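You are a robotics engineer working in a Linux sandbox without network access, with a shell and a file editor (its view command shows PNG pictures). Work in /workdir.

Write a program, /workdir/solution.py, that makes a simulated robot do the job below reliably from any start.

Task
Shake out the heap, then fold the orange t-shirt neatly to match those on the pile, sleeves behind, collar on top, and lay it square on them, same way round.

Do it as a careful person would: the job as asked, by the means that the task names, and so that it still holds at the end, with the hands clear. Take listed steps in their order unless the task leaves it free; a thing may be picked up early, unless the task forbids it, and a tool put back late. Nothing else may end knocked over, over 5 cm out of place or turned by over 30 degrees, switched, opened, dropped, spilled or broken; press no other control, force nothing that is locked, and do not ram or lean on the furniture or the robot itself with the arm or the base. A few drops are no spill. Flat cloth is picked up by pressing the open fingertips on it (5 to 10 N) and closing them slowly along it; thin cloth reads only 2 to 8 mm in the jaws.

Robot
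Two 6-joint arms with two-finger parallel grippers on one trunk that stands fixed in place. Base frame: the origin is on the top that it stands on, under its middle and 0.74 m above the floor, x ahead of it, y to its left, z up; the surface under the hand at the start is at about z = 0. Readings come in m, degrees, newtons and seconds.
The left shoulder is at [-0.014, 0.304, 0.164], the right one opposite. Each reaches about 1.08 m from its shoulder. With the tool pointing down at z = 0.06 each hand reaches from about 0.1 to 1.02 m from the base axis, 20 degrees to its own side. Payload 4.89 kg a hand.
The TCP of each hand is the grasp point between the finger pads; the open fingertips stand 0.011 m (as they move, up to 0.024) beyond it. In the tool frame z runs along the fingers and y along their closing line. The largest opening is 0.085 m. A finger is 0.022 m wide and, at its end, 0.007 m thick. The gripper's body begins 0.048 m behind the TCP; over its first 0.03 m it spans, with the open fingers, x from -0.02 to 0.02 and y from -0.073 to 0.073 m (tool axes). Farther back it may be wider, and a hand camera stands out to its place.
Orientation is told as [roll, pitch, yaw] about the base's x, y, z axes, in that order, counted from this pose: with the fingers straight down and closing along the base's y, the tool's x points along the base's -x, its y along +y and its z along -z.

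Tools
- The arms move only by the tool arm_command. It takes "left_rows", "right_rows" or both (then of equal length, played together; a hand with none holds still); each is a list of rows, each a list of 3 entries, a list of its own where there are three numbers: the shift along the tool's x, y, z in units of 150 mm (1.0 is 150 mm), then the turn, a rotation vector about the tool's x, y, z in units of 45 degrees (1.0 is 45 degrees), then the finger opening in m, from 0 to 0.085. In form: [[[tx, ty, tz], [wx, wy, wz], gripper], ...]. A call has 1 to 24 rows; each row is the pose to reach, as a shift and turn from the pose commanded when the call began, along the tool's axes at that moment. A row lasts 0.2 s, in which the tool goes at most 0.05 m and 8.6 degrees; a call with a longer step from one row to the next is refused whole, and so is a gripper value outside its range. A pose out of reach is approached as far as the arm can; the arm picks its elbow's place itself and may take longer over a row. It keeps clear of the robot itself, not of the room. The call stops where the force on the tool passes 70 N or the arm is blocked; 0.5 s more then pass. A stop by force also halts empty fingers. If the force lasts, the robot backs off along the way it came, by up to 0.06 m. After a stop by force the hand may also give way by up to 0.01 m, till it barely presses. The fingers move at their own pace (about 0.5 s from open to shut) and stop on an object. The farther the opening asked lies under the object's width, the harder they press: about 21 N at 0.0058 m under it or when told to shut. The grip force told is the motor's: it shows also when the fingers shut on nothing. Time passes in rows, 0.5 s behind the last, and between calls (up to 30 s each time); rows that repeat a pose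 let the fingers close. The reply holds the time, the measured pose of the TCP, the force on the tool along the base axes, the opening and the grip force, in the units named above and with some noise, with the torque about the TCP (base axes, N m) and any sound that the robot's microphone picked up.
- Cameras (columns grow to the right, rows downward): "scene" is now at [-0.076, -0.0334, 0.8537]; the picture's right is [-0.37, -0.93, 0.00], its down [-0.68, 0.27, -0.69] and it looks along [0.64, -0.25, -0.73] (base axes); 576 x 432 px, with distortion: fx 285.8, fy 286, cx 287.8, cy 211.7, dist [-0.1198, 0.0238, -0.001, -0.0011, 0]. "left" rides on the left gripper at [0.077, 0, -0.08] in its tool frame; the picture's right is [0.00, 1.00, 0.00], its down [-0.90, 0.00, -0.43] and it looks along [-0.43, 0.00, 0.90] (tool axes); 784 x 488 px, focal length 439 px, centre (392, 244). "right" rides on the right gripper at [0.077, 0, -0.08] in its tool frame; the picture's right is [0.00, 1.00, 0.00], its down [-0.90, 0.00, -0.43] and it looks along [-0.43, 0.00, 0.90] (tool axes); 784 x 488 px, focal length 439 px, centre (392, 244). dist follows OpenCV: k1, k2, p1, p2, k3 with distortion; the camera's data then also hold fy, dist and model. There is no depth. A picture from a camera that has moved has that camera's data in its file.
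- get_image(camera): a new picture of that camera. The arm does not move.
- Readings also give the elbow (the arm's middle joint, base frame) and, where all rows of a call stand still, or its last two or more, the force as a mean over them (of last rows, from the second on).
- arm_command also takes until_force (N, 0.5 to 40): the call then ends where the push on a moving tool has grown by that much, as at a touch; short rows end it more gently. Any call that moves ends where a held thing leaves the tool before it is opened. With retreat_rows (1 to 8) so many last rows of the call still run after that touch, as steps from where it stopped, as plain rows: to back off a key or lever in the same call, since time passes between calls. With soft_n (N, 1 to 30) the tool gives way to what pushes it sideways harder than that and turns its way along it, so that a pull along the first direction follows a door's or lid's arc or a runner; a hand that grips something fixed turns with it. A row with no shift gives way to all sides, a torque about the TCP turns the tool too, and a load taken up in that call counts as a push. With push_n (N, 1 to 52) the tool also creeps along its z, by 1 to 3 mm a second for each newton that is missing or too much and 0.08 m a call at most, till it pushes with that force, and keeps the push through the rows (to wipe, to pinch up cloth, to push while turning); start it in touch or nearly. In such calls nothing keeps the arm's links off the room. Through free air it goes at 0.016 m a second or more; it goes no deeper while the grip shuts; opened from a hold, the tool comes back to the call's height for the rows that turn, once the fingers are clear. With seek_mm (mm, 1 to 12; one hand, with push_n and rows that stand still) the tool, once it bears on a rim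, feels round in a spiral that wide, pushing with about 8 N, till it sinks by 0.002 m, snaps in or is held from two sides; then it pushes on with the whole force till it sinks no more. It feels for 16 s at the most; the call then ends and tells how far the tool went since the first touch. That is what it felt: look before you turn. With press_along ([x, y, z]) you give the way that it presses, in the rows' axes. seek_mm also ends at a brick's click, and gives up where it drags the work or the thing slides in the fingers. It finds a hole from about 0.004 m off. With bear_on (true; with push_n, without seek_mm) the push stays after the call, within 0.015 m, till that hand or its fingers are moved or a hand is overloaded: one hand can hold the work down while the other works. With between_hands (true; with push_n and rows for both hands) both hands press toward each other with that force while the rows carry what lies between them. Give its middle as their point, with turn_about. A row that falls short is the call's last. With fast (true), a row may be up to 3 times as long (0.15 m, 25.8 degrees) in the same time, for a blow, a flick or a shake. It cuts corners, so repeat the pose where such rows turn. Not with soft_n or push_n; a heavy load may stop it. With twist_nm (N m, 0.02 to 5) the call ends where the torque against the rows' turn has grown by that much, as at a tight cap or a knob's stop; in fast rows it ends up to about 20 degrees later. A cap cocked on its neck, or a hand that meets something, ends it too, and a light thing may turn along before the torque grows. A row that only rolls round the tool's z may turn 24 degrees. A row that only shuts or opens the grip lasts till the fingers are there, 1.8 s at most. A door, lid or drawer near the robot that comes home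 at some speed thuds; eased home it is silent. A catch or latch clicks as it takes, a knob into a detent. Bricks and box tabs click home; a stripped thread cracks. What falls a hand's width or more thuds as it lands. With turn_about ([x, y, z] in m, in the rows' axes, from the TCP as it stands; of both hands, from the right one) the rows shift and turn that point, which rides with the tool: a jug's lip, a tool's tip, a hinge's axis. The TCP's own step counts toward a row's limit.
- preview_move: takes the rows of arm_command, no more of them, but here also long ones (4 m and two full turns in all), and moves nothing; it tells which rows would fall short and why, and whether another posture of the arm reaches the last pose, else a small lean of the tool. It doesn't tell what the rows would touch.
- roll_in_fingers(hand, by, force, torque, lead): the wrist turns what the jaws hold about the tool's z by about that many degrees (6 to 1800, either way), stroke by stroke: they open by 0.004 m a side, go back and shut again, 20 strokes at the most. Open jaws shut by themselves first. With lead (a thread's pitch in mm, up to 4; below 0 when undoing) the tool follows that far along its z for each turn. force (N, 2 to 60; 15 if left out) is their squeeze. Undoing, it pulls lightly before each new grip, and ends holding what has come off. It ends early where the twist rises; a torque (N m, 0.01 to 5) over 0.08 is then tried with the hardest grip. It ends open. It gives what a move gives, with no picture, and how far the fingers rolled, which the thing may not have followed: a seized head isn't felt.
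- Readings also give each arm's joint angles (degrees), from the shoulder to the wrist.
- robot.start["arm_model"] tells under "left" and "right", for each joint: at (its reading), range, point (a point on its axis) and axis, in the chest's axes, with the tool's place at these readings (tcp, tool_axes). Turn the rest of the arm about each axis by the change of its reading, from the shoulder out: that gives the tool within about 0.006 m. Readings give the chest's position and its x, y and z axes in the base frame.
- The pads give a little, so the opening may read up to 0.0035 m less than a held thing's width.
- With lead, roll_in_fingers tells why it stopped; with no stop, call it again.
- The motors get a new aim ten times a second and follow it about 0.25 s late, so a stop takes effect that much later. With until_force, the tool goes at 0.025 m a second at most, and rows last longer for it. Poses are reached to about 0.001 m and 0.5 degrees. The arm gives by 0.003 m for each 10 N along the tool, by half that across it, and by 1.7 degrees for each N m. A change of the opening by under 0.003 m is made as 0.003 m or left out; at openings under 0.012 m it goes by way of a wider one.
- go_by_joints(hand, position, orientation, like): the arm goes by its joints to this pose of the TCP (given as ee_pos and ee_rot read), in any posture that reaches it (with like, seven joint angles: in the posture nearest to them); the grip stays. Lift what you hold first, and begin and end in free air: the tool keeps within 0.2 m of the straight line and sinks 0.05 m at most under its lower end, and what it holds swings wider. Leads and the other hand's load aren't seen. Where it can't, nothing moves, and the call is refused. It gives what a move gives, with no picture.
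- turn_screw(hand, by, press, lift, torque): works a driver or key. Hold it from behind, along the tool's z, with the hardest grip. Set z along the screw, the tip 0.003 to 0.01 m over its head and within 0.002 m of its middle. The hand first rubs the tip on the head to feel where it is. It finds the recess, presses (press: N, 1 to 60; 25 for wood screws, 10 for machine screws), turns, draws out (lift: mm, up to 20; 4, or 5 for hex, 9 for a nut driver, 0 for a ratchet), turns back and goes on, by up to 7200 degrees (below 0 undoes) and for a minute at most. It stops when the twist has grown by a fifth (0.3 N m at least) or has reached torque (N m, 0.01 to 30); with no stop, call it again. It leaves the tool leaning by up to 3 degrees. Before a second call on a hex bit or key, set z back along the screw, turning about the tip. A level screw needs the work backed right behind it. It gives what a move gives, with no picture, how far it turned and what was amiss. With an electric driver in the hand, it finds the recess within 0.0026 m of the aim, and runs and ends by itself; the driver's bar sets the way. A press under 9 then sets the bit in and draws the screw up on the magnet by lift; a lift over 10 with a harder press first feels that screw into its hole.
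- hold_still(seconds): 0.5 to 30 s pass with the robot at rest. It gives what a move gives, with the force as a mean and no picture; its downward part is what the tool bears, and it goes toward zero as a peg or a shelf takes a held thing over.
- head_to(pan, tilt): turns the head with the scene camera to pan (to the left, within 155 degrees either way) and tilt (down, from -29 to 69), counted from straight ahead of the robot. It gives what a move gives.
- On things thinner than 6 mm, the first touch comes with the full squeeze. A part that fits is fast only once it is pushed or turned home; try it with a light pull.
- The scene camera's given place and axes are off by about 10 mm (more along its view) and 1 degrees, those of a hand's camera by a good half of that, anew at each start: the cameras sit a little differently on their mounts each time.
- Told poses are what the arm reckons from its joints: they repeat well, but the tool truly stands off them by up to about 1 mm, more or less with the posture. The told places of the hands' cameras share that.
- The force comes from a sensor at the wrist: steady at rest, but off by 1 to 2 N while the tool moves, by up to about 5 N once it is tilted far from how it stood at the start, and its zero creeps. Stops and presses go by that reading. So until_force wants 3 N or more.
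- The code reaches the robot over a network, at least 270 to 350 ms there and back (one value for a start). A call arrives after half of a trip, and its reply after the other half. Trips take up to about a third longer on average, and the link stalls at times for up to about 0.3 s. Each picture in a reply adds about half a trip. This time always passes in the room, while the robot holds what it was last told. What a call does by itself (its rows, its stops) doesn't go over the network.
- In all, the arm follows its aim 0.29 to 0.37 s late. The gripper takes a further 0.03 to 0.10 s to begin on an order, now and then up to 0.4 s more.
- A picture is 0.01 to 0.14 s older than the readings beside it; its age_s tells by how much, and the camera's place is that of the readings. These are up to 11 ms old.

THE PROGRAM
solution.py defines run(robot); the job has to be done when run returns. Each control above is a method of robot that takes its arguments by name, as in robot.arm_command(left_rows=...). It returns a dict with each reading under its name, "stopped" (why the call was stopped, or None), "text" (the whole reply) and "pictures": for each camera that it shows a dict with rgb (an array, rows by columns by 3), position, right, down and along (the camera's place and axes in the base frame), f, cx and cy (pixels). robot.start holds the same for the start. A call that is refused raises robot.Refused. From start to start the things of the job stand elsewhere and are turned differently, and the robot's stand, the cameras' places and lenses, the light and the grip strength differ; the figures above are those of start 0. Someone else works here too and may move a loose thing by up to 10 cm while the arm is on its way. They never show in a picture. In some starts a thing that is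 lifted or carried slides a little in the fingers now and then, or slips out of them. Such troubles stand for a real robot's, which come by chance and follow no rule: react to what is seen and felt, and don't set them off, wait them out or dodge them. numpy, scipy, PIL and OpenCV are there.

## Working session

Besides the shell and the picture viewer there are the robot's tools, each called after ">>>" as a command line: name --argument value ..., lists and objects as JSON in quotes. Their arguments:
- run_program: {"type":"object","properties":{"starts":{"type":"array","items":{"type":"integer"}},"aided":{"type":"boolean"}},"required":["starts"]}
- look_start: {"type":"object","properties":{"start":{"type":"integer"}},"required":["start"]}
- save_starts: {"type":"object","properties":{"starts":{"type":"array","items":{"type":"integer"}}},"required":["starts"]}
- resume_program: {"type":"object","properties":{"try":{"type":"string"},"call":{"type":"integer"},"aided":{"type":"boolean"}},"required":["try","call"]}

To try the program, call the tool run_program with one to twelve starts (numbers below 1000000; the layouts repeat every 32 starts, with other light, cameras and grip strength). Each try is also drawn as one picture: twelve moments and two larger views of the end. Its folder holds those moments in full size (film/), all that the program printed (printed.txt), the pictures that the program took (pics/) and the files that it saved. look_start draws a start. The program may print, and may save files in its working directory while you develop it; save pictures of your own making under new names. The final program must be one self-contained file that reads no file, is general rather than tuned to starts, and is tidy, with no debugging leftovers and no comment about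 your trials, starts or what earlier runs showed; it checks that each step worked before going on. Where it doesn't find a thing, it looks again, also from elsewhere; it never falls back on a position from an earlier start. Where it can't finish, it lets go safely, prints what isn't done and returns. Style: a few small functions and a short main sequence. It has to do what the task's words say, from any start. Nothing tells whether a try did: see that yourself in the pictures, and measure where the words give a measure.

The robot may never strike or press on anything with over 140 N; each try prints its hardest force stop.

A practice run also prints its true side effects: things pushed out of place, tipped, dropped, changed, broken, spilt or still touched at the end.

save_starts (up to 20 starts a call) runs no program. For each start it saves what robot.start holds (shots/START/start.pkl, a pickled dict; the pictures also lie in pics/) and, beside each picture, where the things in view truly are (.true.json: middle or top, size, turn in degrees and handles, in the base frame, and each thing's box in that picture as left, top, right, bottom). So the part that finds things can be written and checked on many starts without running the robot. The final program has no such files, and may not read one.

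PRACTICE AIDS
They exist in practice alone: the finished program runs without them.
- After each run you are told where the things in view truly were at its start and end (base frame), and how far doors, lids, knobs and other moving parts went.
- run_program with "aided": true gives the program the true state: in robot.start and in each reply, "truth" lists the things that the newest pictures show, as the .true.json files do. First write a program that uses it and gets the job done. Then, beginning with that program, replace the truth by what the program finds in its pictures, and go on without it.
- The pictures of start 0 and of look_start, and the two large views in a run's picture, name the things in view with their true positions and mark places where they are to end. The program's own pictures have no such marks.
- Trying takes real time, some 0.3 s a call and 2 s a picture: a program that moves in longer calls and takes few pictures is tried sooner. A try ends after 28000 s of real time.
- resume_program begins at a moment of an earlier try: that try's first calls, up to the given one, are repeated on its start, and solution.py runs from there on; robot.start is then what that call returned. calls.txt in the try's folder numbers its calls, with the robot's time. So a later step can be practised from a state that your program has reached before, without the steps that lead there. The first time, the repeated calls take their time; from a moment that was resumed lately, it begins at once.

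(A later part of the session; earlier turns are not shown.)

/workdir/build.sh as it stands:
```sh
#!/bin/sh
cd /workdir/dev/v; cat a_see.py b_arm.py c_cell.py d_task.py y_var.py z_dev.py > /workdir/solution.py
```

```bash
cd /workdir/dev/v; cat b_arm.py c_cell.py
```

```text
# ---------------------------------------------------------------- the arms' reach
# A pose is the fingertips' x, y, z, the yaw, and the wrist's lean toward x and y (degrees).
# A stance is the left and the right hand's pose, and a path is a row of stances.

SHOULDERS = np.array([[0.06, 0.42, 0.164], [0.06, -0.42, 0.164]])
REST = np.array([[0.4, 0.34, 0.42, 45, 0, 0], [0.45, -0.3, 0.42, -45, 0, 0]])
MAST = np.array([-0.05, 0.0])
DOWN = np.diag([-1.0, 1.0, -1.0])
TIP = 0.0245
RADII = np.array([0.012, 0.042, 0.033, 0.045, 0.055, 0.055, 0.055, 0.045, 0.045, 0.045, 0.06, 0.065, 0.055, 0.055, 0.07])
LEANS = np.vstack([[0, 0], *[size * unit(np.arange(8) * np.pi / 4) for size in (14, 28, 42)]])
PILE_TOP = 0.041
STEPS = 3


def tool_axes(poses):
    flat = np.reshape(poses, (-1, np.shape(poses)[-1]))
    lean = Rotation.from_rotvec(np.c_[-flat[:, 5], flat[:, 4], 0 * flat[:, 4]], degrees=True).as_matrix()
    yaw = Rotation.from_rotvec(flat[:, 3:4] * UP, degrees=True).as_matrix()
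    return (lean @ yaw @ DOWN).reshape(*np.shape(poses)[:-1], 3, 3)


def leaned(poses, leans):
    """The poses with a lean added, given across and along the fingers' closing line."""
    ahead = unit(np.radians(poses[..., 3]))
    added = leans[..., :1] * ahead + leans[..., 1:] * ahead[..., ::-1] * [-1, 1]
    return poses + np.concatenate([0 * added, 0 * added, added], -1)


def arm_balls(hand, poses):
    """The middles of balls that cover the arm, and the room that its joints have left."""
    axes, shoulder, side = tool_axes(poses), SHOULDERS[hand], 2 * hand - 1
    tip, z = poses[..., :3], axes[..., 2]
    wrist = tip - (TIP + 0.242) * z
    radius = norm((wrist - shoulder)[..., :2])
    swing = heading(wrist - shoulder) - side * np.arcsin(np.minimum(0.134 / radius, 1))
    across = np.stack([-np.sin(swing), np.cos(swing), 0 * swing], -1)
    link = np.cross(z, across)
    knuckle = wrist - 0.1 * link / norm(link)[..., None]
    forearm = knuckle - side * 0.134 * across
    span = norm(forearm - shoulder)[..., None]
    line, rise = (forearm - shoulder) / span, (span ** 2 + 0.425 ** 2 - 0.392 ** 2) / (2 * span)
    elbow = shoulder + rise * line + np.sqrt(np.maximum(0.425 ** 2 - rise ** 2, 0)) * np.cross(line, across)
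    balls = [tip - 0.012 * z, tip - 0.09 * z, tip + axes @ [0.077, 0, -0.11], tip - 0.17 * z, wrist, knuckle]
    balls += [forearm + share * (elbow - forearm) for share in np.linspace(0, 1, 5)]
    balls += [elbow + share * (shoulder - elbow) + side * 0.137 * across for share in np.linspace(0, 1, 4)]
    roll = np.radians(poses[..., 3]) - swing
    roll += wrap(heading(-np.einsum("...i,...ij", link, axes)) - roll)
    limits = [0.81 - span[..., 0], span[..., 0] - 0.175, radius - 0.16, 0.1 * (3.03 - abs(roll)), 0.002 * (55 - norm(poses[..., 4:]))]
    own = norm(np.stack(balls[:5], -2) - balls[-1][..., None, :]) - RADII[:5] - 0.095
    return np.stack(balls, -2), np.concatenate([np.stack(limits, -1), own], -1)


def arms_gaps(left, right):
    return (norm(left[..., :11, None, :] - right[..., None, :11, :]) - RADII[:11] - RADII[:11, None]).min(-1)


def shortfall(gaps):
    return 100 * np.maximum(0.008 - gaps.min(-1), 0)


class Room:
    """What is known of the table, the wall with its bins at the table's end, and the pile."""

    def __init__(self):
        self.table = self.pile = self.pile_size = None
        self.random = np.random.default_rng(0)

    def off_pile(self, points):
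        excess = abs(local(self.pile, points)) - self.pile_size / 2
        return norm(np.maximum(excess, 0)) + np.minimum(excess.max(-1), 0)

    def ground(self, points):
        return PILE_TOP * (self.off_pile(points) < 0.01)

    def free(self, points):
        """How much bare table there is around the points."""
        gaps = [-local(self.table, points).max(-1), self.off_pile(points) - 0.015, norm(points - MAST) - 0.07, points[..., 0] + 0.03]
        return np.min(gaps + [norm(points - shoulder[:2]) - 0.1 for shoulder in SHOULDERS], axis=0)

    def clearance(self, hand, poses):
        """The arm's balls, and the room that they and its joints have left."""
        balls, slack = arm_balls(hand, poses)
        flat, height = balls[..., :2], balls[..., 2]
        gaps = np.minimum(norm(flat - MAST) - 0.04, norm(flat - SHOULDERS[1 - hand, :2]) - 0.17)
        gaps[..., 1:] = np.minimum(gaps, height)[..., 1:]
        if self.table is not None:
            wall = (self.table[:2] - flat) @ unit(self.table[2] - np.pi / 2) + 0.01
            bins = np.stack([wall - 0.11, abs(height - 0.46) - 0.1], -1)
            gaps = np.min([gaps, wall, norm(np.maximum(bins, 0)) + np.minimum(bins.max(-1), 0)], axis=0)
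        if self.pile is not None:
            pile = np.hypot(np.maximum(self.off_pile(flat[..., :3, :]), 0), np.maximum(height[..., :3] - PILE_TOP + 0.02, 0))
            gaps[..., :3] = np.minimum(gaps[..., :3], pile)
        return balls, np.concatenate([gaps - RADII, slack], -1)

    def gaps(self, stances):
        (left, left_gaps), (right, right_gaps) = (self.clearance(hand, stances[..., hand, :]) for hand in BOTH)
        return np.concatenate([left_gaps, right_gaps, arms_gaps(left, right)], -1)

    def ease(self, wished, give, tied):
        """Bends a path as little as it takes to keep the arms clear; gives it, its cost and its narrowest gap."""
        count, nudges = len(wished), np.tile([1e-4] * 3 + [0.02] * 3, 2)
        units = np.eye(12).reshape(12, 1, 2, 6) * give
        basis = leaned(wished + (units[:, :, :1] if tied else units) * [1, 1, 1, 0, 0, 0], units[..., 4:]) - wished
        basis = basis.reshape(12, count, 12)
        finer = np.maximum(1 - abs(np.arange(2 * count - 1)[:, None] / 2 - np.arange(count)), 0)

        def bent(x):
            return wished.reshape(count, 12) + np.einsum("nk,knd->nd", x.reshape(count, 12), basis)

        def cost(x):
            tried = finer @ bent(x) + np.eye(13, 12, -1)[:, None] * nudges
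            strain = (np.minimum(self.gaps(tried.reshape(13, -1, 2, 6)) - 0.012, 0) ** 2).sum(-1) / 0.01 ** 2
            slope = np.einsum("nd,knd->nk", finer.T @ (strain[1:] - strain[0]).T / nudges, basis)
            steps = np.diff(x.reshape(count, 12), axis=0, prepend=0, append=0)
            return strain[0].sum() + 0.05 * x @ x + 0.5 * (steps ** 2).sum(), (slope - np.diff(steps, axis=0)).ravel() + 0.1 * x
        best = optimize.minimize(cost, np.zeros(give.size), jac=True, bounds=[(-4, 4)] * give.size, options={"maxfun": 70, "ftol": 1e-3})
        path = bent(best.x).reshape(count, 2, 6)
        return path, best.fun, self.gaps(divided(path, 0.03, 8)).min()

    def rough(self, hand, poses):
        """For rows of key poses, a pinch first: the cost of each row at its best leans, and the arm's balls."""
        balls, gaps = self.clearance(hand, poses)
        costs = shortfall(gaps)
        for key in range(poses.shape[1]):
            tight, leans = np.nonzero(costs[:, key])[0], LEANS if key else LEANS[abs(LEANS[:, 1]) < 1]
            if len(tight):
                tried, gaps = self.clearance(hand, leaned(poses[tight, key, None], leans))
                cost = shortfall(gaps) + 0.3 * (norm(leans) / 45) ** 2
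                balls[tight, key], costs[tight, key] = tried[np.arange(len(tight)), cost.argmin(1)], cost.min(1)
        return costs.sum(1), balls

    def rate(self, tracks):
        """Rough costs and key stances for each way that the hands can share these tracks of one or two grips."""
        grips, arms = tracks.shape[2], {}
        for hand, grip, flip in itertools.product(BOTH[2 - grips:], range(grips), (0, 180)):
            poses = tracks[:, :, grip].copy()
            roll = poses[..., 3] + flip - np.degrees(heading(poses[..., :2] - SHOULDERS[hand, :2])) + 20 * (2 * hand - 1)
            poses[..., 3] += flip - 360 * np.round(roll.mean(1) / 360)[:, None]
            arms[hand, grip, flip] = poses, *self.rough(hand, poses)
        if grips == 1:
            ways = [(cost, np.stack([0 * poses + REST[0], poses], 2)) for poses, cost, _ in arms.values()]
        else:
            pairs = [(arms[0, g, a], arms[1, 1 - g, b]) for g, a, b in itertools.product((0, 1), (0, 180), (0, 180))]
            ways = [(a[1] + b[1] + 0.5 * shortfall(arms_gaps(a[2], b[2])).sum(1), np.stack([a[0], b[0]], 2)) for a, b in pairs]
        costs, stances = map(np.array, zip(*ways))
        return costs + (np.ptp(tracks[:, :, 0, 3], axis=1) / 90) ** 3, stances

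    def plan(self, tracks, extra=0):
        """The easiest of these tracks: its number, and its path from over the pinch on, with STEPS stances to each key."""
        costs, ways = self.rate(tracks)
        extra, options = extra + 0 * costs, []
        for way in zip(*np.unravel_index(np.argsort(costs + extra, axis=None)[:8], costs.shape)):
            keys = np.vstack([ways[way][:1] + 0.13 * RISE, ways[way]])
            wished = np.vstack([*(np.linspace(a, b, STEPS, endpoint=False) for a, b in zip(keys, keys[1:])), keys[-1:]])
            give = freedom(wished, 0.12)
            give[STEPS] *= [0, 0, 0, 0, 1, 0]
            path, cost, gap = self.ease(wished, give, tracks.shape[2] == 2)
            options.append((cost / 10 - 200 * min(gap, 0) + extra[way], gap, way[1], path))
            if cost < 6 and gap > 0:
                break
        _, gap, number, path = min(options, key=lambda option: option[0])
        if gap < -0.012:
            raise Trouble("the arms cannot make that move")
        return number, path

    def choose(self, footprint, tracks):
        """Frames on the table where this footprint has room and the tracks that go with it are easy, and their costs."""
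        footprint = filled(footprint)
        frames = np.c_[place(self.table, self.random.uniform(-0.8, 0, (30000, 2))), self.random.uniform(-np.pi, np.pi, 30000)]
        for count in (300, 120, 80):
            cramped = 100 * np.maximum(0.025 - self.free(place(frames, footprint)).min(1), 0)
            kept = np.argsort(cramped + self.random.uniform(0, 1.5, len(frames)) * (count > 200))[:count]
            now, *later = (self.rate(track)[0].min(0) for track in tracks(frames[kept]))
            costs = cramped[kept] + sum(later)
            order = np.argsort(costs + now)[:6]
            best = frames[kept][order]
            frames = np.vstack([best, *(best + self.random.normal(0, [0.02, 0.02, 0.1], (count // 5, 6, 3)))])
        return best, costs[order]


def freedom(path, share):
    """How far each number of a path may readily give: the place by a share of its height, and the lean."""
    return np.minimum(path[..., 2:3], 0.4) * [share, share, share / 2, 0, 0, 0] + [0, 0, 0, 0, 20, 20]


def track(frames, spots, twist=90):
    """Poses from frames (track, key) and spots (key, grip: across, along, height, lean across, lean along)."""
    spots = np.array(spots, float)
    frames = np.broadcast_to(frames, (len(frames), len(spots), 3))
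    yaw = np.degrees(np.unwrap(frames[..., 2:], axis=1)) + twist
    columns = [place(frames, spots[..., :2]), spots[..., 2:3], yaw[..., None], place(frames * [0, 0, 1], spots[..., 3:])]
    return np.concatenate([np.broadcast_to(c, (len(frames), *spots.shape[:2], c.shape[-1])) for c in columns], -1)


def between(a, b, share=0.5):
    return a + share * np.concatenate([(b - a)[..., :2], wrap(b - a)[..., 2:]], -1)


def divided(stances, shift, turn):
    """The path through these stances in steps of at most this shift and turn."""
    legs = [stances[:1]]
    for a, b in zip(stances, stances[1:]):
        lean = norm((b - a)[:, 4:])
        count = max((lean + abs(b - a)[:, 3]).max() / turn, (norm((b - a)[:, :3]) + TIP * np.radians(lean)).max() / shift)
        legs.append(np.linspace(a, b, int(count) + 2)[1:])
    return np.vstack(legs)


# ---------------------------------------------------------------- the robot at work

class Moved(Trouble):
    """The shirt is not where it was seen, or the fingers found nothing there."""


class Cell:
    def __init__(self, robot):
        self.robot, self.state, self.room = robot, robot.start, Room()
        self.grip = np.full(2, OPEN)
        self.cast = self.fix = self.shirt = self.dropped_at = None

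    def reading(self, hand, name):
        return np.array(self.state[f"{HANDS[hand]}_{name}"])

    def axes(self, hand):
        return Rotation.from_euler("xyz", self.reading(hand, "ee_rot"), degrees=True).as_matrix() @ DOWN

    def pose(self, hand):
        axes, joints = self.axes(hand), self.reading(hand, "joint angles")
        turn = np.cross(UP, -axes[:, 2])
        turn *= np.arccos(np.clip(-axes[2, 2], -1, 1)) / max(norm(turn), 1e-9)
        yaw = np.radians(joints[0] - joints[6]) * (2 * hand - 1)
        yaw += wrap(heading((Rotation.from_rotvec(-turn).as_matrix() @ axes @ DOWN)[:, 0]) - yaw)
        return np.array([*(self.reading(hand, "ee_pos") + TIP * axes[:, 2]), *np.degrees([yaw, turn[1], -turn[0]])])

    def stance(self):
        return np.array([self.pose(hand) for hand in BOTH])

    def holds(self, hand):
        return self.grip[hand] == 0 and self.reading(hand, "gripper_width") > 0.0012

    def send(self, path, hands=BOTH, **options):
        """One call along this path, with the fingers at their present setting."""
        for hand in hands:
            poses, axes = np.array(path)[:, hand], self.axes(hand)
            goals = tool_axes(poses)
            shifts = (poses[:, :3] - TIP * goals[:, :, 2] - self.reading(hand, "ee_pos")) @ axes / 0.15
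            turns = Rotation.from_matrix(axes.T @ goals).as_rotvec(degrees=True) / 45
            options[HANDS[hand] + "_rows"] = [[s.tolist(), t.tolist(), float(self.grip[hand])] for s, t in zip(shifts, turns)]
        self.state = self.robot.arm_command(**options)
        if "passed its limit" in (self.state["stopped"] or ""):
            raise Trouble("a hand met something")

    def fingers(self, hands, opening, **options):
        self.grip[hands] = opening
        self.send([self.stance()], hands, **options)

    def follow(self, path):
        """Goes along the path, takes it up again where a call ends early, and tells whether it arrived."""
        setbacks = 0
        while len(path) and setbacks < 3:
            path = divided([self.stance(), *path], 0.047, 8)[1:]
            self.send(path[:24])
            off = norm((path[:24] - self.stance()) * [1, 1, 1, 0.002, 0.002, 0.002]).max(1)
            setbacks += off[-1] > 0.015
            path = path[len(off) if off[-1] <= 0.015 else min(off.argmin() + 1, len(off) - 1):]
        return len(path) == 0

    def eased(self, stances, share, tied=False):
        wished = divided([self.stance(), *stances], 0.07, 30)
        give = freedom(wished, share)
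        give[0] = 0
        return self.room.ease(wished, give, tied)

    def travel(self, goal):
        """Takes the empty hands to this stance: together or, where they would meet, one after the other."""
        now, options = self.stance(), []
        ways = [[goal], [[goal[0], now[1]], goal], [[now[0], goal[1]], goal], [[REST[0], now[1]], [REST[0], goal[1]], goal], [REST, goal]]
        for way in ways:
            options.append(self.eased(np.array(way), 0.3))
            if options[-1][2] > min(0, self.room.gaps(np.array([now, goal])).min() - 0.005):
                break
        self.grip[:] = OPEN
        return self.follow(max(options, key=lambda option: option[2])[0][1:])

    # ------------------------------------------------------------ looking

    def picture(self, hand):
        pic = self.robot.get_image(camera=HANDS[hand])["pictures"][HANDS[hand]]
        return pic if self.fix is None else corrected(dict(pic, cast=self.cast[hand]), self.fix[hand])

    def watch_from(self, *poses):
        self.travel(np.array(poses, float))
        return [self.picture(hand) for hand in BOTH]

    def overview(self, shift=0.0):
        return self.watch_from([0.42 - shift, -0.02 + shift, 0.47, 90, 0, 10], [0.42 - shift, -0.26 + shift, 0.47, -90, 0, -10])

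    def survey(self):
        """Calibrates the hand cameras and finds the table and the pile."""
        pics = [self.robot.start["pictures"][name] for name in HANDS]
        pics += self.watch_from([0.38, 0.06, 0.33, 0, 0, 0], [0.42, -0.24, 0.33, 0, 0, 0])
        pics += self.watch_from([0.38, 0.06, 0.38, -80, 0, 0], [0.42, -0.24, 0.38, -135, 0, 0])
        pics += self.overview()
        self.cast = [colour_cast(pics[hand::2]) for hand in BOTH]
        pics = [dict(pic, cast=self.cast[k % 2]) for k, pic in enumerate(pics)]
        self.fix = calibrate(pics)
        pics = [corrected(pic, self.fix[k % 2]) for k, pic in enumerate(pics)]
        cloth, wood, _, seen = from_above(pics[-2:], 0.0)
        self.room.table = find_table(cloth, wood, seen)
        for shift in (0.08, 0.16, 0.0):
            cloth, _, white, _ = from_above(pics, PILE_TOP)
            shapes = [Shape(mask, white) for mask in parts(cloth, 0.015)]
            for shape in sorted(shapes, key=lambda s: (s.area > 0.1, -s.centre[1]))[:2]:
                if self.measure_pile(shape.centre):
                    return
            pics = self.overview(shift)
        raise Trouble("the pile is not in view")

    def look_down(self, point, height):
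        """The cloth at this point as a hand camera sees it from straight above."""
        hand = int(point[1] < -0.1)
        views = np.array([REST] * 19)
        views[:, hand] = [[*(point - 0.06 * unit(a)), 0.36, np.degrees(a), *(22 * unit(a))] for a in np.radians(np.arange(-135, 136, 15))]
        self.travel(views[(shortfall(self.room.gaps(views)) + abs(views[:, hand, 3] - self.pose(hand)[3]) / 1000).argmin()])
        cloth, _, white, _ = from_above([self.picture(hand)], height)
        if self.room.pile is not None and not self.room.ground(point):
            cloth &= self.room.off_pile(GRID) > 0.02
        masks = parts(cloth & (norm(GRID - point) < 0.3))
        return Shape(min(masks, key=lambda mask: norm(GRID[mask] - point).mean()), white) if masks else None

    def measure_pile(self, near):
        shape = self.look_down(near, PILE_TOP - 0.01)
        if shape is None or shape.emblem is None:
            return False
        frame, size = shape.rectangle(heading(shape.emblem - shape.centre))
        if abs(size - PACKET).max() > 0.035 or shape.area < 0.85 * size.prod():
            return False
        self.room.pile, self.room.pile_size = frame, size
        return True

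    def look(self):
        """The shirt as it lies now."""
        for shift in (0.0, 0.0, 0.1):
            cloth, wood, white, _ = from_above(self.overview(shift), 0.006)
            off_pile = self.room.off_pile(GRID)
            if wood[off_pile < -0.015].mean() > 0.08 and self.measure_pile(self.room.pile[:2]):
                continue
            cloth &= local(self.room.table, GRID).max(-1) < 0.04
            masks = parts(cloth & (off_pile > 0.02), 0.012) or parts(cloth)
            if masks:
                self.shirt = Shape(masks[0], white)
                return self.shirt
        raise Trouble("the shirt is not in view")

    # ------------------------------------------------------------ handling cloth

    def aim(self, path, hands):
        """Hovers over the path's pinch and shifts it by as much as the cloth's edge is seen to be off from there."""
        if not self.travel(path[0]):
            raise Trouble("the hands did not get over the shirt")
        shifts = np.stack(np.meshgrid(*[np.arange(-0.04, 0.041, 0.004)] * 2), -1).reshape(-1, 2)
        for hand in hands:
            pose = path[STEPS, hand]
            cloth, _, _, seen = from_above([self.picture(hand)], pose[2] + 0.003)
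            near = seen & (norm(GRID - pose[:2]) < 0.05) & (self.room.off_pile(GRID) > 0.015)
            if near.sum() > 400:
                wrong = ((sample(self.shirt.field, GRID[near] - shifts[:, None]) > 0) != cloth[near]).mean(1)
                best = (wrong + 2 * norm(shifts)).argmin()
                if wrong[best] > 0.2 or norm(shifts[best]) > 0.03:
                    raise Moved("the shirt has been moved")
                path[1:STEPS + 2, hand, :2] += shifts[best]

    def pinch(self, path, hands=BOTH, opening=0.04):
        """Presses the open fingertips on the cloth and closes them along it."""
        self.aim(path, hands)
        down, missing = path[1:STEPS + 1].copy(), hands
        down[-1, :, 2] += 0.011 * np.sin(np.radians(norm(down[-1, :, 4:])))
        for _ in range(3):
            self.grip[missing] = opening
            self.follow(down)
            self.fingers(missing, 0, push_n=7)
            missing = [hand for hand in hands if not self.holds(hand)]
            if not missing:
                return
            self.fingers(missing, opening)
            down = np.array([self.stance()] * 2)
            for hand in missing:
                down[:, hand, :2] = self.shirt.inset(down[0, hand, :2], self.shirt.depth(down[:1, hand, :2])[0] + 0.008)
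                down[:, hand, 2] += [0.025, 0.001]
        self.release(hands)
        raise Moved("the fingers found no cloth")

    def release(self, hands=BOTH, sweep=(0, 0)):
        """Opens the fingers, brushes the cloth's edge flat with them if asked, and draws them back."""
        self.dropped_at = self.stance()[hands, :2].mean(0)
        self.fingers(hands, 0.03)
        away = np.array([self.stance()] * 3)
        away[:, hands, :2] += sweep
        away[1:, hands, :3] -= 0.03 * tool_axes(away[0, hands])[..., 2]
        away[2, hands, 2] += 0.1
        self.follow(self.eased(away, 0.15)[0][1:])

    def shake(self, path, hands, depth):
        """Jerks the hands down and up again, as far as the arms have room."""
        dips = self.stance() - np.linspace(0, depth, 5)[:, None, None] * RISE
        low = dips[np.cumprod(self.room.gaps(dips[1:]).min(-1) > -0.005).sum()]
        self.send([low, dips[0], low, dips[0], dips[0]], hands, fast=True)

    def stretch(self, path, limit):
        """Draws the hands apart till the cloth is taut; gives the path with the hands that far apart."""
        now = self.stance()
        if limit > norm(now[0, :2] - now[1, :2]) + 0.01:
            self.send(divided(self.eased(apart(now[None], limit), 0.05, True)[0], 0.047, 8)[1:25], until_force=3)
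        now = self.stance()
        return self.eased(apart(path, norm(now[0, :2] - now[1, :2]) - (0.02 if self.state["stopped"] else 0)), 0.12, True)[0][1:]


def apart(path, span):
    """The path with the hands at this distance from each other."""
    line = path[:, 0, :2] - path[:, 1, :2]
    step = (span / norm(line)[:, None] - 1) * line / 2
    return path + np.stack([step, -step], 1) @ np.eye(2, 6)
```

```bash
cd /workdir/dev/v; cat d_task.py y_var.py z_dev.py build.sh
```

```text
# ---------------------------------------------------------------- hanging the shirt up and laying it down

LIFT, HANG = STEPS + 1, 4 * STEPS + 1


def line_frame(a, b):
    """The frame between two grips, with b on its right."""
    return np.array([*(a + b) / 2, heading(b - a) + np.pi / 2])


def hang_tracks(start, span, ends, end_span, height, way=1):
    """Tracks that lift cloth from the start frame till it hangs and draw it down onto the table, to the end frames."""
    ends = ends + [0, 0, np.pi * (way < 0)]
    hang = ends - way * (height - 0.02) * unit(ends[:, 2]) @ np.eye(2, 3)
    start = np.broadcast_to(start, ends.shape)
    frames = np.stack([start, between(start, hang, 0.2), between(start, hang, 0.6), hang, between(hang, ends), ends], 1)
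    keys = zip([span] * 3 + [end_span] * 3, [0.002, 0.35 * height, 0.85 * height, height, height / 2, 0.014])
    return track(frames, [[(sign * width / 2, 0, z, 0, 0) for sign in ((-1, 1) if span else (0,))] for width, z in keys])


def pinch_track(frames, a, b):
    a, b = np.array(a), np.array(b)
    return track(frames[:, None], [[(*a, 0.002, 0, 0), (*b, 0.002, 0, 0)]], np.degrees(heading(b - a)) - 90)


def dangle(cell, shirt):
    """Lifts the shirt by one place, shakes it, and draws it out on the table so that its lowest part lies last."""
    ends = shirt.ends()
    compact = norm(ends[1] - ends[0]) < 0.3 or cell.room.ground(shirt.centre)
    if compact:
        starts = [np.append(shirt.inset(shirt.centre, 0.03), angle) for angle in (0, np.pi / 2)]
    else:
        ends = sorted(ends, key=lambda end: 0 if cell.dropped_at is None else -norm(end - cell.dropped_at))
        starts = [np.append(shirt.inset(end, 0.012), heading(shirt.centre - end) + turn) for turn in (np.pi / 2, 0) for end in ends]
    rope = [(-0.07, 0.02), (0.07, 0.02), (-0.09, -0.3), (0.09, -0.3), (-0.06, -0.55), (0.06, -0.55)]
    goals, costs = cell.room.choose(rope, lambda frames: [hang_tracks(starts[0], 0, frames, 0, 0.66), pinch_track(frames, (0, 0), (0, -0.5))])
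    tracks = np.vstack([hang_tracks(start, 0, goals, 0, 0.66) for start in starts])
    tracks[:, 0, 0, 2] += cell.room.ground(tracks[:, 0, 0, :2])
    _, path = cell.room.plan(tracks, np.concatenate([costs + dislike for dislike in (0, 3, 1, 4)[:len(starts)]]))
    if not (compact and take_from_top(cell, path)):
        cell.pinch(path, RIGHT)
    cell.follow(path[LIFT + compact:HANG])
    cell.shake(path, RIGHT, 0.12)
    cell.follow(path[HANG:])
    cell.release(RIGHT)


def take_from_top(cell, path):
    """Grips a heap no deeper than it takes to get hold of it."""
    cell.aim(path, RIGHT)
    for stance in divided(path[1:STEPS], 0.025, 90)[1:]:
        cell.grip[RIGHT] = 0.04
        cell.follow([stance])
        cell.fingers(RIGHT, 0)
        if cell.holds(1):
            return True
        cell.fingers(RIGHT, 0.04)
    return False


def spread(cell, grips, reach, height, footprint, ways, then):
    """Takes the shirt by two places, stretches and shakes it, and draws it down flat."""
    start, span = line_frame(*grips), norm(grips[1] - grips[0])
    options = []
    for way in ways:
        def tracks(frames):
            return [hang_tracks(start, span, frames, max(reach, span), height, way), pinch_track(frames, *mirror(then, way))]
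        goals, costs = cell.room.choose(mirror(footprint, way), tracks)
        options.append((tracks(goals)[0], costs))
    _, path = cell.room.plan(*map(np.concatenate, zip(*options)))
    rise = cell.room.ease(apart(path[STEPS:HANG], span), freedom(path[STEPS:HANG], 0.12), True)[0]
    cell.pinch(path)
    cell.follow(rise[1:])
    path = cell.stretch(path[HANG - 1:], reach)
    cell.follow(path[:1])
    cell.shake(path, BOTH, 0.1)
    cell.follow(path[1:])
    cell.release()


def spread_by_ends(cell, shirt):
    ends = shirt.ends()
    if norm(ends[1] - ends[0]) < 0.4:
        return dangle(cell, shirt)
    footprint = [(-0.29, 0), (0.29, 0), (-0.22, -0.2), (0.22, -0.2), (-0.12, -0.35), (0.12, -0.35)]
    spread(cell, [shirt.inset(end, 0.012) for end in ends], 0.58, 0.42, footprint, (1, -1), footprint[:2])


def spread_by_lobe(cell, shirt):
    """Takes the tip that lies farthest from the shape's long axis, and the nearer end."""
    ends = shirt.ends()
    depths = abs(local(line_frame(*ends), shirt.hull)[:, 1])
    tip = shirt.hull[depths.argmax()]
    if depths.max() < 0.15:
        return dangle(cell, shirt)
    footprint = [(-0.22, 0), (0.22, 0), (-0.24, -0.2), (0.24, -0.2), (-0.2, -0.42), (0.2, -0.42)]
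    spread(cell, [shirt.inset(point, 0.012) for point in (tip, ends[norm(ends - tip).argmin()])], 0.42, 0.5, footprint, (1, -1), footprint[:2])


def spread_by_side(cell, shirt, side, frame):
    """Takes the cuff and the hem's corner of one side and lays the shirt down with its print up."""
    grips = np.array([shirt.inset(point, 0.012) for point in place(frame, mirror([CUFF, HEM], side))])[::side]
    held = line_frame(CUFF, HEM)
    footprint = mirror(local(held, [(0.28, 0.38), (0.182, 0), (0.058, 0.498), (-0.14, 0.465), (-0.182, 0.3), (-0.182, 0)]), side)
    then = mirror(local(held, FOLD_GRIPS), side)
    spread(cell, grips, norm(CUFF - HEM) + 0.03, 0.5, footprint, [1 if print_up(shirt, frame) else -1], then)


def print_up(shirt, frame):
    return shirt.emblem is not None and norm(local(frame, shirt.emblem) - EMBLEM) < 0.04


def shake_out(cell):
    """Works on the shirt till it lies open with its print up; gives its sides that lie smooth."""
    moves, side_holds = itertools.cycle([dangle, dangle, spread_by_ends, spread_by_lobe]), 0
    for _ in range(18):
        shirt = cell.look()
        sides = find_sides(shirt)
        smooth = [(side, frame) for share, side, frame in sides if share > 0.9 and print_up(shirt, frame) and shirt.area > 0.165]
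        if smooth:
            return smooth
        try:
            side_holds = side_holds + 1 if sides[0][0] > 0.7 and side_holds < 3 else 0
            if side_holds:
                spread_by_side(cell, shirt, *sides[0][1:])
            else:
                next(moves)(cell, shirt)
        except Trouble as trouble:
            print("trying again:", trouble)
            let_go(cell)
    raise Trouble("the shirt does not come to lie open")


# ---------------------------------------------------------------- folding

def side_tracks(frames, side, crease=FOLD + 0.009):
    arcs = [[(side * (crease + (a - crease) * np.cos(s)), b, 0.014 + 0.85 * (a - crease) * np.sin(s), -side * 40 * max(2 * s / np.pi - 1, 0), 0)
             for a, b in (CUFF, HEM)] for s in np.radians(np.arange(0, 181, 45))]
    tracks = track(frames[:, None], arcs, 0)
    tracks[:, 0, :, 2] = 0.002
    return tracks


def cross_tracks(frames, grips=((-0.087, 0.462), (0.087, 0.462))):
    arc = [(1, 0.004, 0), (0.8, 0.14, 0), (0.5, 0.2, 0.3), (0.22, 0.12, 0.8), (0.03, 0.026, 1)]
    return track(frames[:, None], [[(a, share * b, z, 12 * np.sign(a), -V["lean"] * tilt) for a, b in grips] for share, z, tilt in arc], V["twist"])


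def pile_tracks(frames, pile, size=PACKET, ground=0.0, inward=0.0):
    half, edge, H = size[0] / 2 - 0.022, size[1] / 2 - 0.016, V["H"]
    pile = np.broadcast_to(pile, frames.shape)
    keys = [(frames, edge, ground + 0.008, 0), (frames, edge - 0.05, ground + 0.11, 0), (between(frames, pile), edge - 0.16, ground + H, 0),
            (pile, -0.15, ground + H, 0), (pile, 0.03, 0.13, 25), (pile, edge, PILE_TOP + 0.02, 30)]
    spots = [[(inward - half, along, z, -12, tilt), (half, along, z, 12, tilt)] for _, along, z, tilt in keys]
    return track(np.stack([key[0] for key in keys], 1), spots)


def turn_over(cell, sides):
    """Lifts the shirt along one fold line and lays it on its front, with that side folded onto its back."""
    options, layouts = [], []
    for side, frame in sides:
        grips = place(frame, mirror(FOLD_GRIPS, side))[::side]
        start, span = line_frame(*grips), norm(grips[1] - grips[0])

        def tracks(frames):
            ends = np.c_[place(frames, [(-side * FOLD, FOLD_GRIPS[:, 1].mean())])[:, 0], frames[:, 2] + side * np.pi / 2]
            packets = np.c_[place(frames, [(0, LENGTH / 4)])[:, 0], frames[:, 2]]
            return [hang_tracks(start, span, ends, span + 0.006, 0.42, -1), side_tracks(frames, side)[:, ::2],
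                    cross_tracks(frames)[:, ::2], pile_tracks(packets, cell.room.pile)[:, [0, 2, 3, 5]]]
        outline = np.vstack([mirror(OPEN_SIDE, side), mirror(FOLDED_SIDE, -side)])
        goals, costs = cell.room.choose(outline, tracks)
        options.append((tracks(goals)[0], costs))
        layouts += [(side, goal, outline) for goal in goals]
    number, path = cell.room.plan(*map(np.concatenate, zip(*options)))
    side, goal, outline = layouts[number]
    cell.pinch(path)
    cell.follow(path[LIFT:HANG])
    cell.shake(path, BOTH, 0.04)
    cell.follow(path[HANG:])
    cell.release()
    return side, check(cell, outline, goal, "the shirt did not come down flat")


def check(cell, outline, frame, complaint):
    shirt = cell.look()
    frame, share = shirt.fit(outline, frame)
    if share < 0.65 or shirt.emblem is not None:
        raise Trouble(complaint)
    return frame


def carry(cell, tracks, opening=0.04, sweep=(0, 0)):
    _, path = cell.room.plan(tracks, 2 * np.arange(len(tracks)))
    cell.pinch(path, BOTH, opening)
    cell.follow(path[LIFT:])
    cell.release(BOTH, sweep)


def fold_side(cell, side, frame):
    carry(cell, side_tracks(frame[None], side), sweep=-side * V["sweep_b"] * unit(frame[2] - np.pi / 2))
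    return check(cell, np.vstack([FOLDED_SIDE, mirror(FOLDED_SIDE, -1)]), frame, "the sides are not folded straight")


def fold_across(cell, frame):
    """Folds the collar's end over onto the hem; gives the packet's frame, headed to the fold, and its size."""
    spots = local(frame, cell.shirt.points)
    grips = []
    for edge, sign in zip(np.percentile(spots[abs(spots[:, 1] - 0.44) < 0.015, 0], [1, 99]), (1, -1)):
        across = edge + sign * V["in_a"]
        grips.append((across, spots[abs(spots[:, 0] - across) < 0.005, 1].max() - V["in_b"]))
    carry(cell, cross_tracks(frame[None], grips), V["w"], -V["sweep"] * unit(frame[2]))
    cell.shirt = cell.look_down(place(frame, [(0, LENGTH / 4)])[0], 0.012)
    return check_packet(cell.shirt, frame[2])


def check_packet(shirt, near):
    if shirt is None or shirt.emblem is None:
        raise Trouble("the shirt's front is not on top")
    frame, size = shirt.rectangle(near)
    if abs(size - PACKET).max() > 0.045 or shirt.area < 0.8 * size.prod():
        raise Trouble("the folded shirt is not square")
    return frame, size


def lay_on_pile(cell, frame, size):
    cell.measure_pile(cell.room.pile[:2])
    carry(cell, np.vstack([pile_tracks(frame[None], cell.room.pile, size, 0, inward) for inward in (0, 0.025, 0.05)]), 0.045)
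    stack = cell.look_down(cell.room.pile[:2], PILE_TOP + 0.005)
    stack.rectangle(cell.room.pile[2])


def let_go(cell):
    if not cell.grip.all():
        cell.release([hand for hand in BOTH if cell.grip[hand] == 0])


def run(robot):
    cell = Cell(robot)
    cell.survey()
    try:
        side, frame = turn_over(cell, shake_out(cell))
        frame = fold_side(cell, side, frame)
        lay_on_pile(cell, *fold_across(cell, frame))
    except Trouble as trouble:
        print("not done:", trouble)
        let_go(cell)


import os
try: _n = int(os.getcwd().split('start')[-1].split('_')[0])
except ValueError: _n = 0
_C = [dict(twist=0, lean=35, sweep=.03, in_a=.018, in_b=.012, w=.04, sweep_b=.03), dict(twist=0, lean=35, sweep=0, in_a=.018, in_b=.012, w=.03, sweep_b=0),
      dict(twist=90, lean=35, sweep=.03, in_a=.02, in_b=.014, w=.04, sweep_b=.02), dict(twist=0, lean=0, sweep=.04, in_a=.018, in_b=.02, w=.04, sweep_b=.03)]
V = dict(_C[_n % 4], H=[.19, .22, .25][_n % 3], cap=2100)


# ======== development hooks
import os, time, pickle, traceback
from PIL import Image
np.set_printoptions(suppress=True, precision=3, linewidth=250)
T0 = time.time(); CELLS = []; COUNT = [0]; PICS = []; CALLS = [0]
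class Enough(BaseException): pass
def log(*a):
    t = CELLS[0].state['time'] if CELLS else 0
    with open('log.txt', 'a') as f: f.write(f'[{time.time()-T0:5.0f} {t:4.0f} #{CALLS[0]}] ' + ' '.join(map(str, a)) + '\n')
def hands(c): return ' '.join(f"{'lr'[h]}{c.pose(h)[:3].round(3)}{c.pose(h)[3:].round(0)} F{c.reading(h, 'contact_force').round(0)} w{c.reading(h, 'gripper_width')}" for h in BOTH)
def short(r):
    if isinstance(r, (tuple, list)): return '(' + ', '.join(short(x) for x in r) + ')'
    if isinstance(r, Shape): return f'Shape(area {r.area:.3f} c {r.centre} emb {r.emblem})'
    if isinstance(r, (float, np.floating)): return f'{r:.3f}'
    if isinstance(r, np.ndarray) and r.ndim > 1: return str(r.shape)
    return str(r)[:80]
def hook(owner, name, before=False, state=False):
    f = owner[name] if isinstance(owner, dict) else getattr(owner, name)
    def g(*a, **k):
        if before: log('>>', name)
        try: r = f(*a, **k)
        except Trouble as e: log('!!', name, e); raise
        if r is not None or state: log(name, short(r) if r is not None else '', hands(CELLS[0]) if state else '')
        return r
    owner.__setitem__(name, g) if isinstance(owner, dict) else setattr(owner, name, g)
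def rgb_top(pics, height):
    best = np.zeros(GRID.shape[:2]); out = np.zeros((*best.shape, 3), 'u1')
    for pic in pics:
        rays = np.dstack([GRID, np.full(best.shape, height)]) - pic['position']; d = np.maximum(rays @ pic['along'], 1e-3)
        u, v = ((pic[c] + pic['f'] * (rays @ pic[x]) / d).astype('f4') for c, x in (('cx', 'right'), ('cy', 'down')))
        w = cv2.remap(colours(pic)[3].astype('f4'), u, v, 1) / (1 + norm(rays[..., :2]))
        out[w > best] = cv2.remap(pic['rgb'], u, v, 1)[w > best]; best = np.maximum(best, w)
    return out
_fa = from_above
def from_above(pics, height):
    PICS[:] = [pics, height]; return _fa(pics, height)
def snap(tag, shape):
    c = CELLS[0]; COUNT[0] += 1; im = rgb_top(*PICS); px = lambda p: np.round((np.asarray(p) - CORNER) / CELL).astype('i4')
    if c.room.pile is not None: cv2.polylines(im, [px(place(c.room.pile, c.room.pile_size / 2 * np.array([[1, 1], [1, -1], [-1, -1], [-1, 1]])))], True, (0, 0, 255))
    cv2.polylines(im, [px(place(c.room.table, [(-1, 0), (0, 0), (0, -.8)]))], False, (0, 0, 255))
    Image.fromarray(np.ascontiguousarray(np.swapaxes(im, 0, 1)[::-1, ::-1][50:])).save(f'top{COUNT[0]:02d}_{tag}.png')
    pickle.dump(dict(mask=None if shape is None else np.packbits(shape.field > 0), emblem=None if shape is None else shape.emblem, table=c.room.table, pile=c.room.pile, size=c.room.pile_size,
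                     height=PICS[1], pics=[dict(p, rgb=cv2.imencode('.jpg', p['rgb'], [1, 97])[1]) for p in PICS[0]]), open(f'view{COUNT[0]:02d}.pkl', 'wb'))
    log('picture', COUNT[0], tag)
_look, _down, _init, _send, _pic = Cell.look, Cell.look_down, Cell.__init__, Cell.send, Cell.picture
def look(c):
    s = _look(c); snap('look', s)
    if time.time() - T0 > V.get('cap', 1e9): raise Enough
    return s
def look_down(c, *a): s = _down(c, *a); snap('down', s); return s
def init(c, r): _init(c, r); CELLS[:] = [c]
def picture(c, h): CALLS[0] += 1; return _pic(c, h)
def send(c, path, hs=BOTH, **k):
    CALLS[0] += 1; gap = c.room.gaps(np.array(path))
    try: _send(c, path, hs, **k)
    finally:
        odd = [l[:200] for l in c.state['text'].split('\n') if 'reach' in l or 'sound' in l or 'heard' in l]
        if c.state['stopped'] or odd or gap.min() < -.012: log('  call:', (c.state['stopped'] or '')[:200], *odd, f'model {gap.min():.3f} k{gap.min(0).argmin()}', hands(c))
Cell.look, Cell.look_down, Cell.__init__, Cell.send, Cell.picture = look, look_down, init, send, picture
_aim = Cell.aim
def aim(c, path, hs):
    old = path[STEPS, :, :2].copy(); _aim(c, path, hs); log('aim', *(path[STEPS, :, :2] - old))
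Cell.aim = aim
_rel = Cell.release
def release(c, *a): log('release', hands(c)); _rel(c, *a)
Cell.release = release
for n in ('pinch', 'stretch'): hook(Cell, n, state=True)
for n in ('look', 'look_down'): hook(Cell, n)
for n in ('fit', 'rectangle'): hook(Shape, n)
for n in ('plan', 'choose'): hook(Room, n)
for n in ('find_table',): hook(globals(), n)
hook(globals(), 'take_from_top', state=True)
for n in ('dangle', 'spread_by_ends', 'spread_by_lobe', 'spread_by_side', 'turn_over', 'fold_side', 'fold_across', 'lay_on_pile'): hook(globals(), n, True)
_run = run
def run(robot):
    try: _run(robot)
    except Enough: log('time cap')
    except Exception: log(traceback.format_exc()); raise
    log('end')cat: build.sh: No such file or directory
```

```bash
cd /workdir; cat build.sh; sh build.sh; python3 -c "import solution" && echo ok; cat dev/tops.py
```

```text
#!/bin/sh
cd /workdir/dev/v; cat a_see.py b_arm.py c_cell.py d_task.py y_var.py z_dev.py > /workdir/solution.py
ok
import sys, glob, numpy as np, cv2
sys.path.insert(0,'/workdir/dev')
from PIL import Image
from dbg import sheet, label
# usage: tops.py scale cols files...
sc,cols=float(sys.argv[1]),int(sys.argv[2]); ims=[]
for f in sys.argv[3:]:
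    im=np.array(Image.open(f).convert('RGB'))[40:480,140:680].copy()
    ims.append(label(im,f.split('start')[1].split('/')[0]+' '+f.split('/')[-1][3:-4],.8))
sheet(ims,cols,sc)
```

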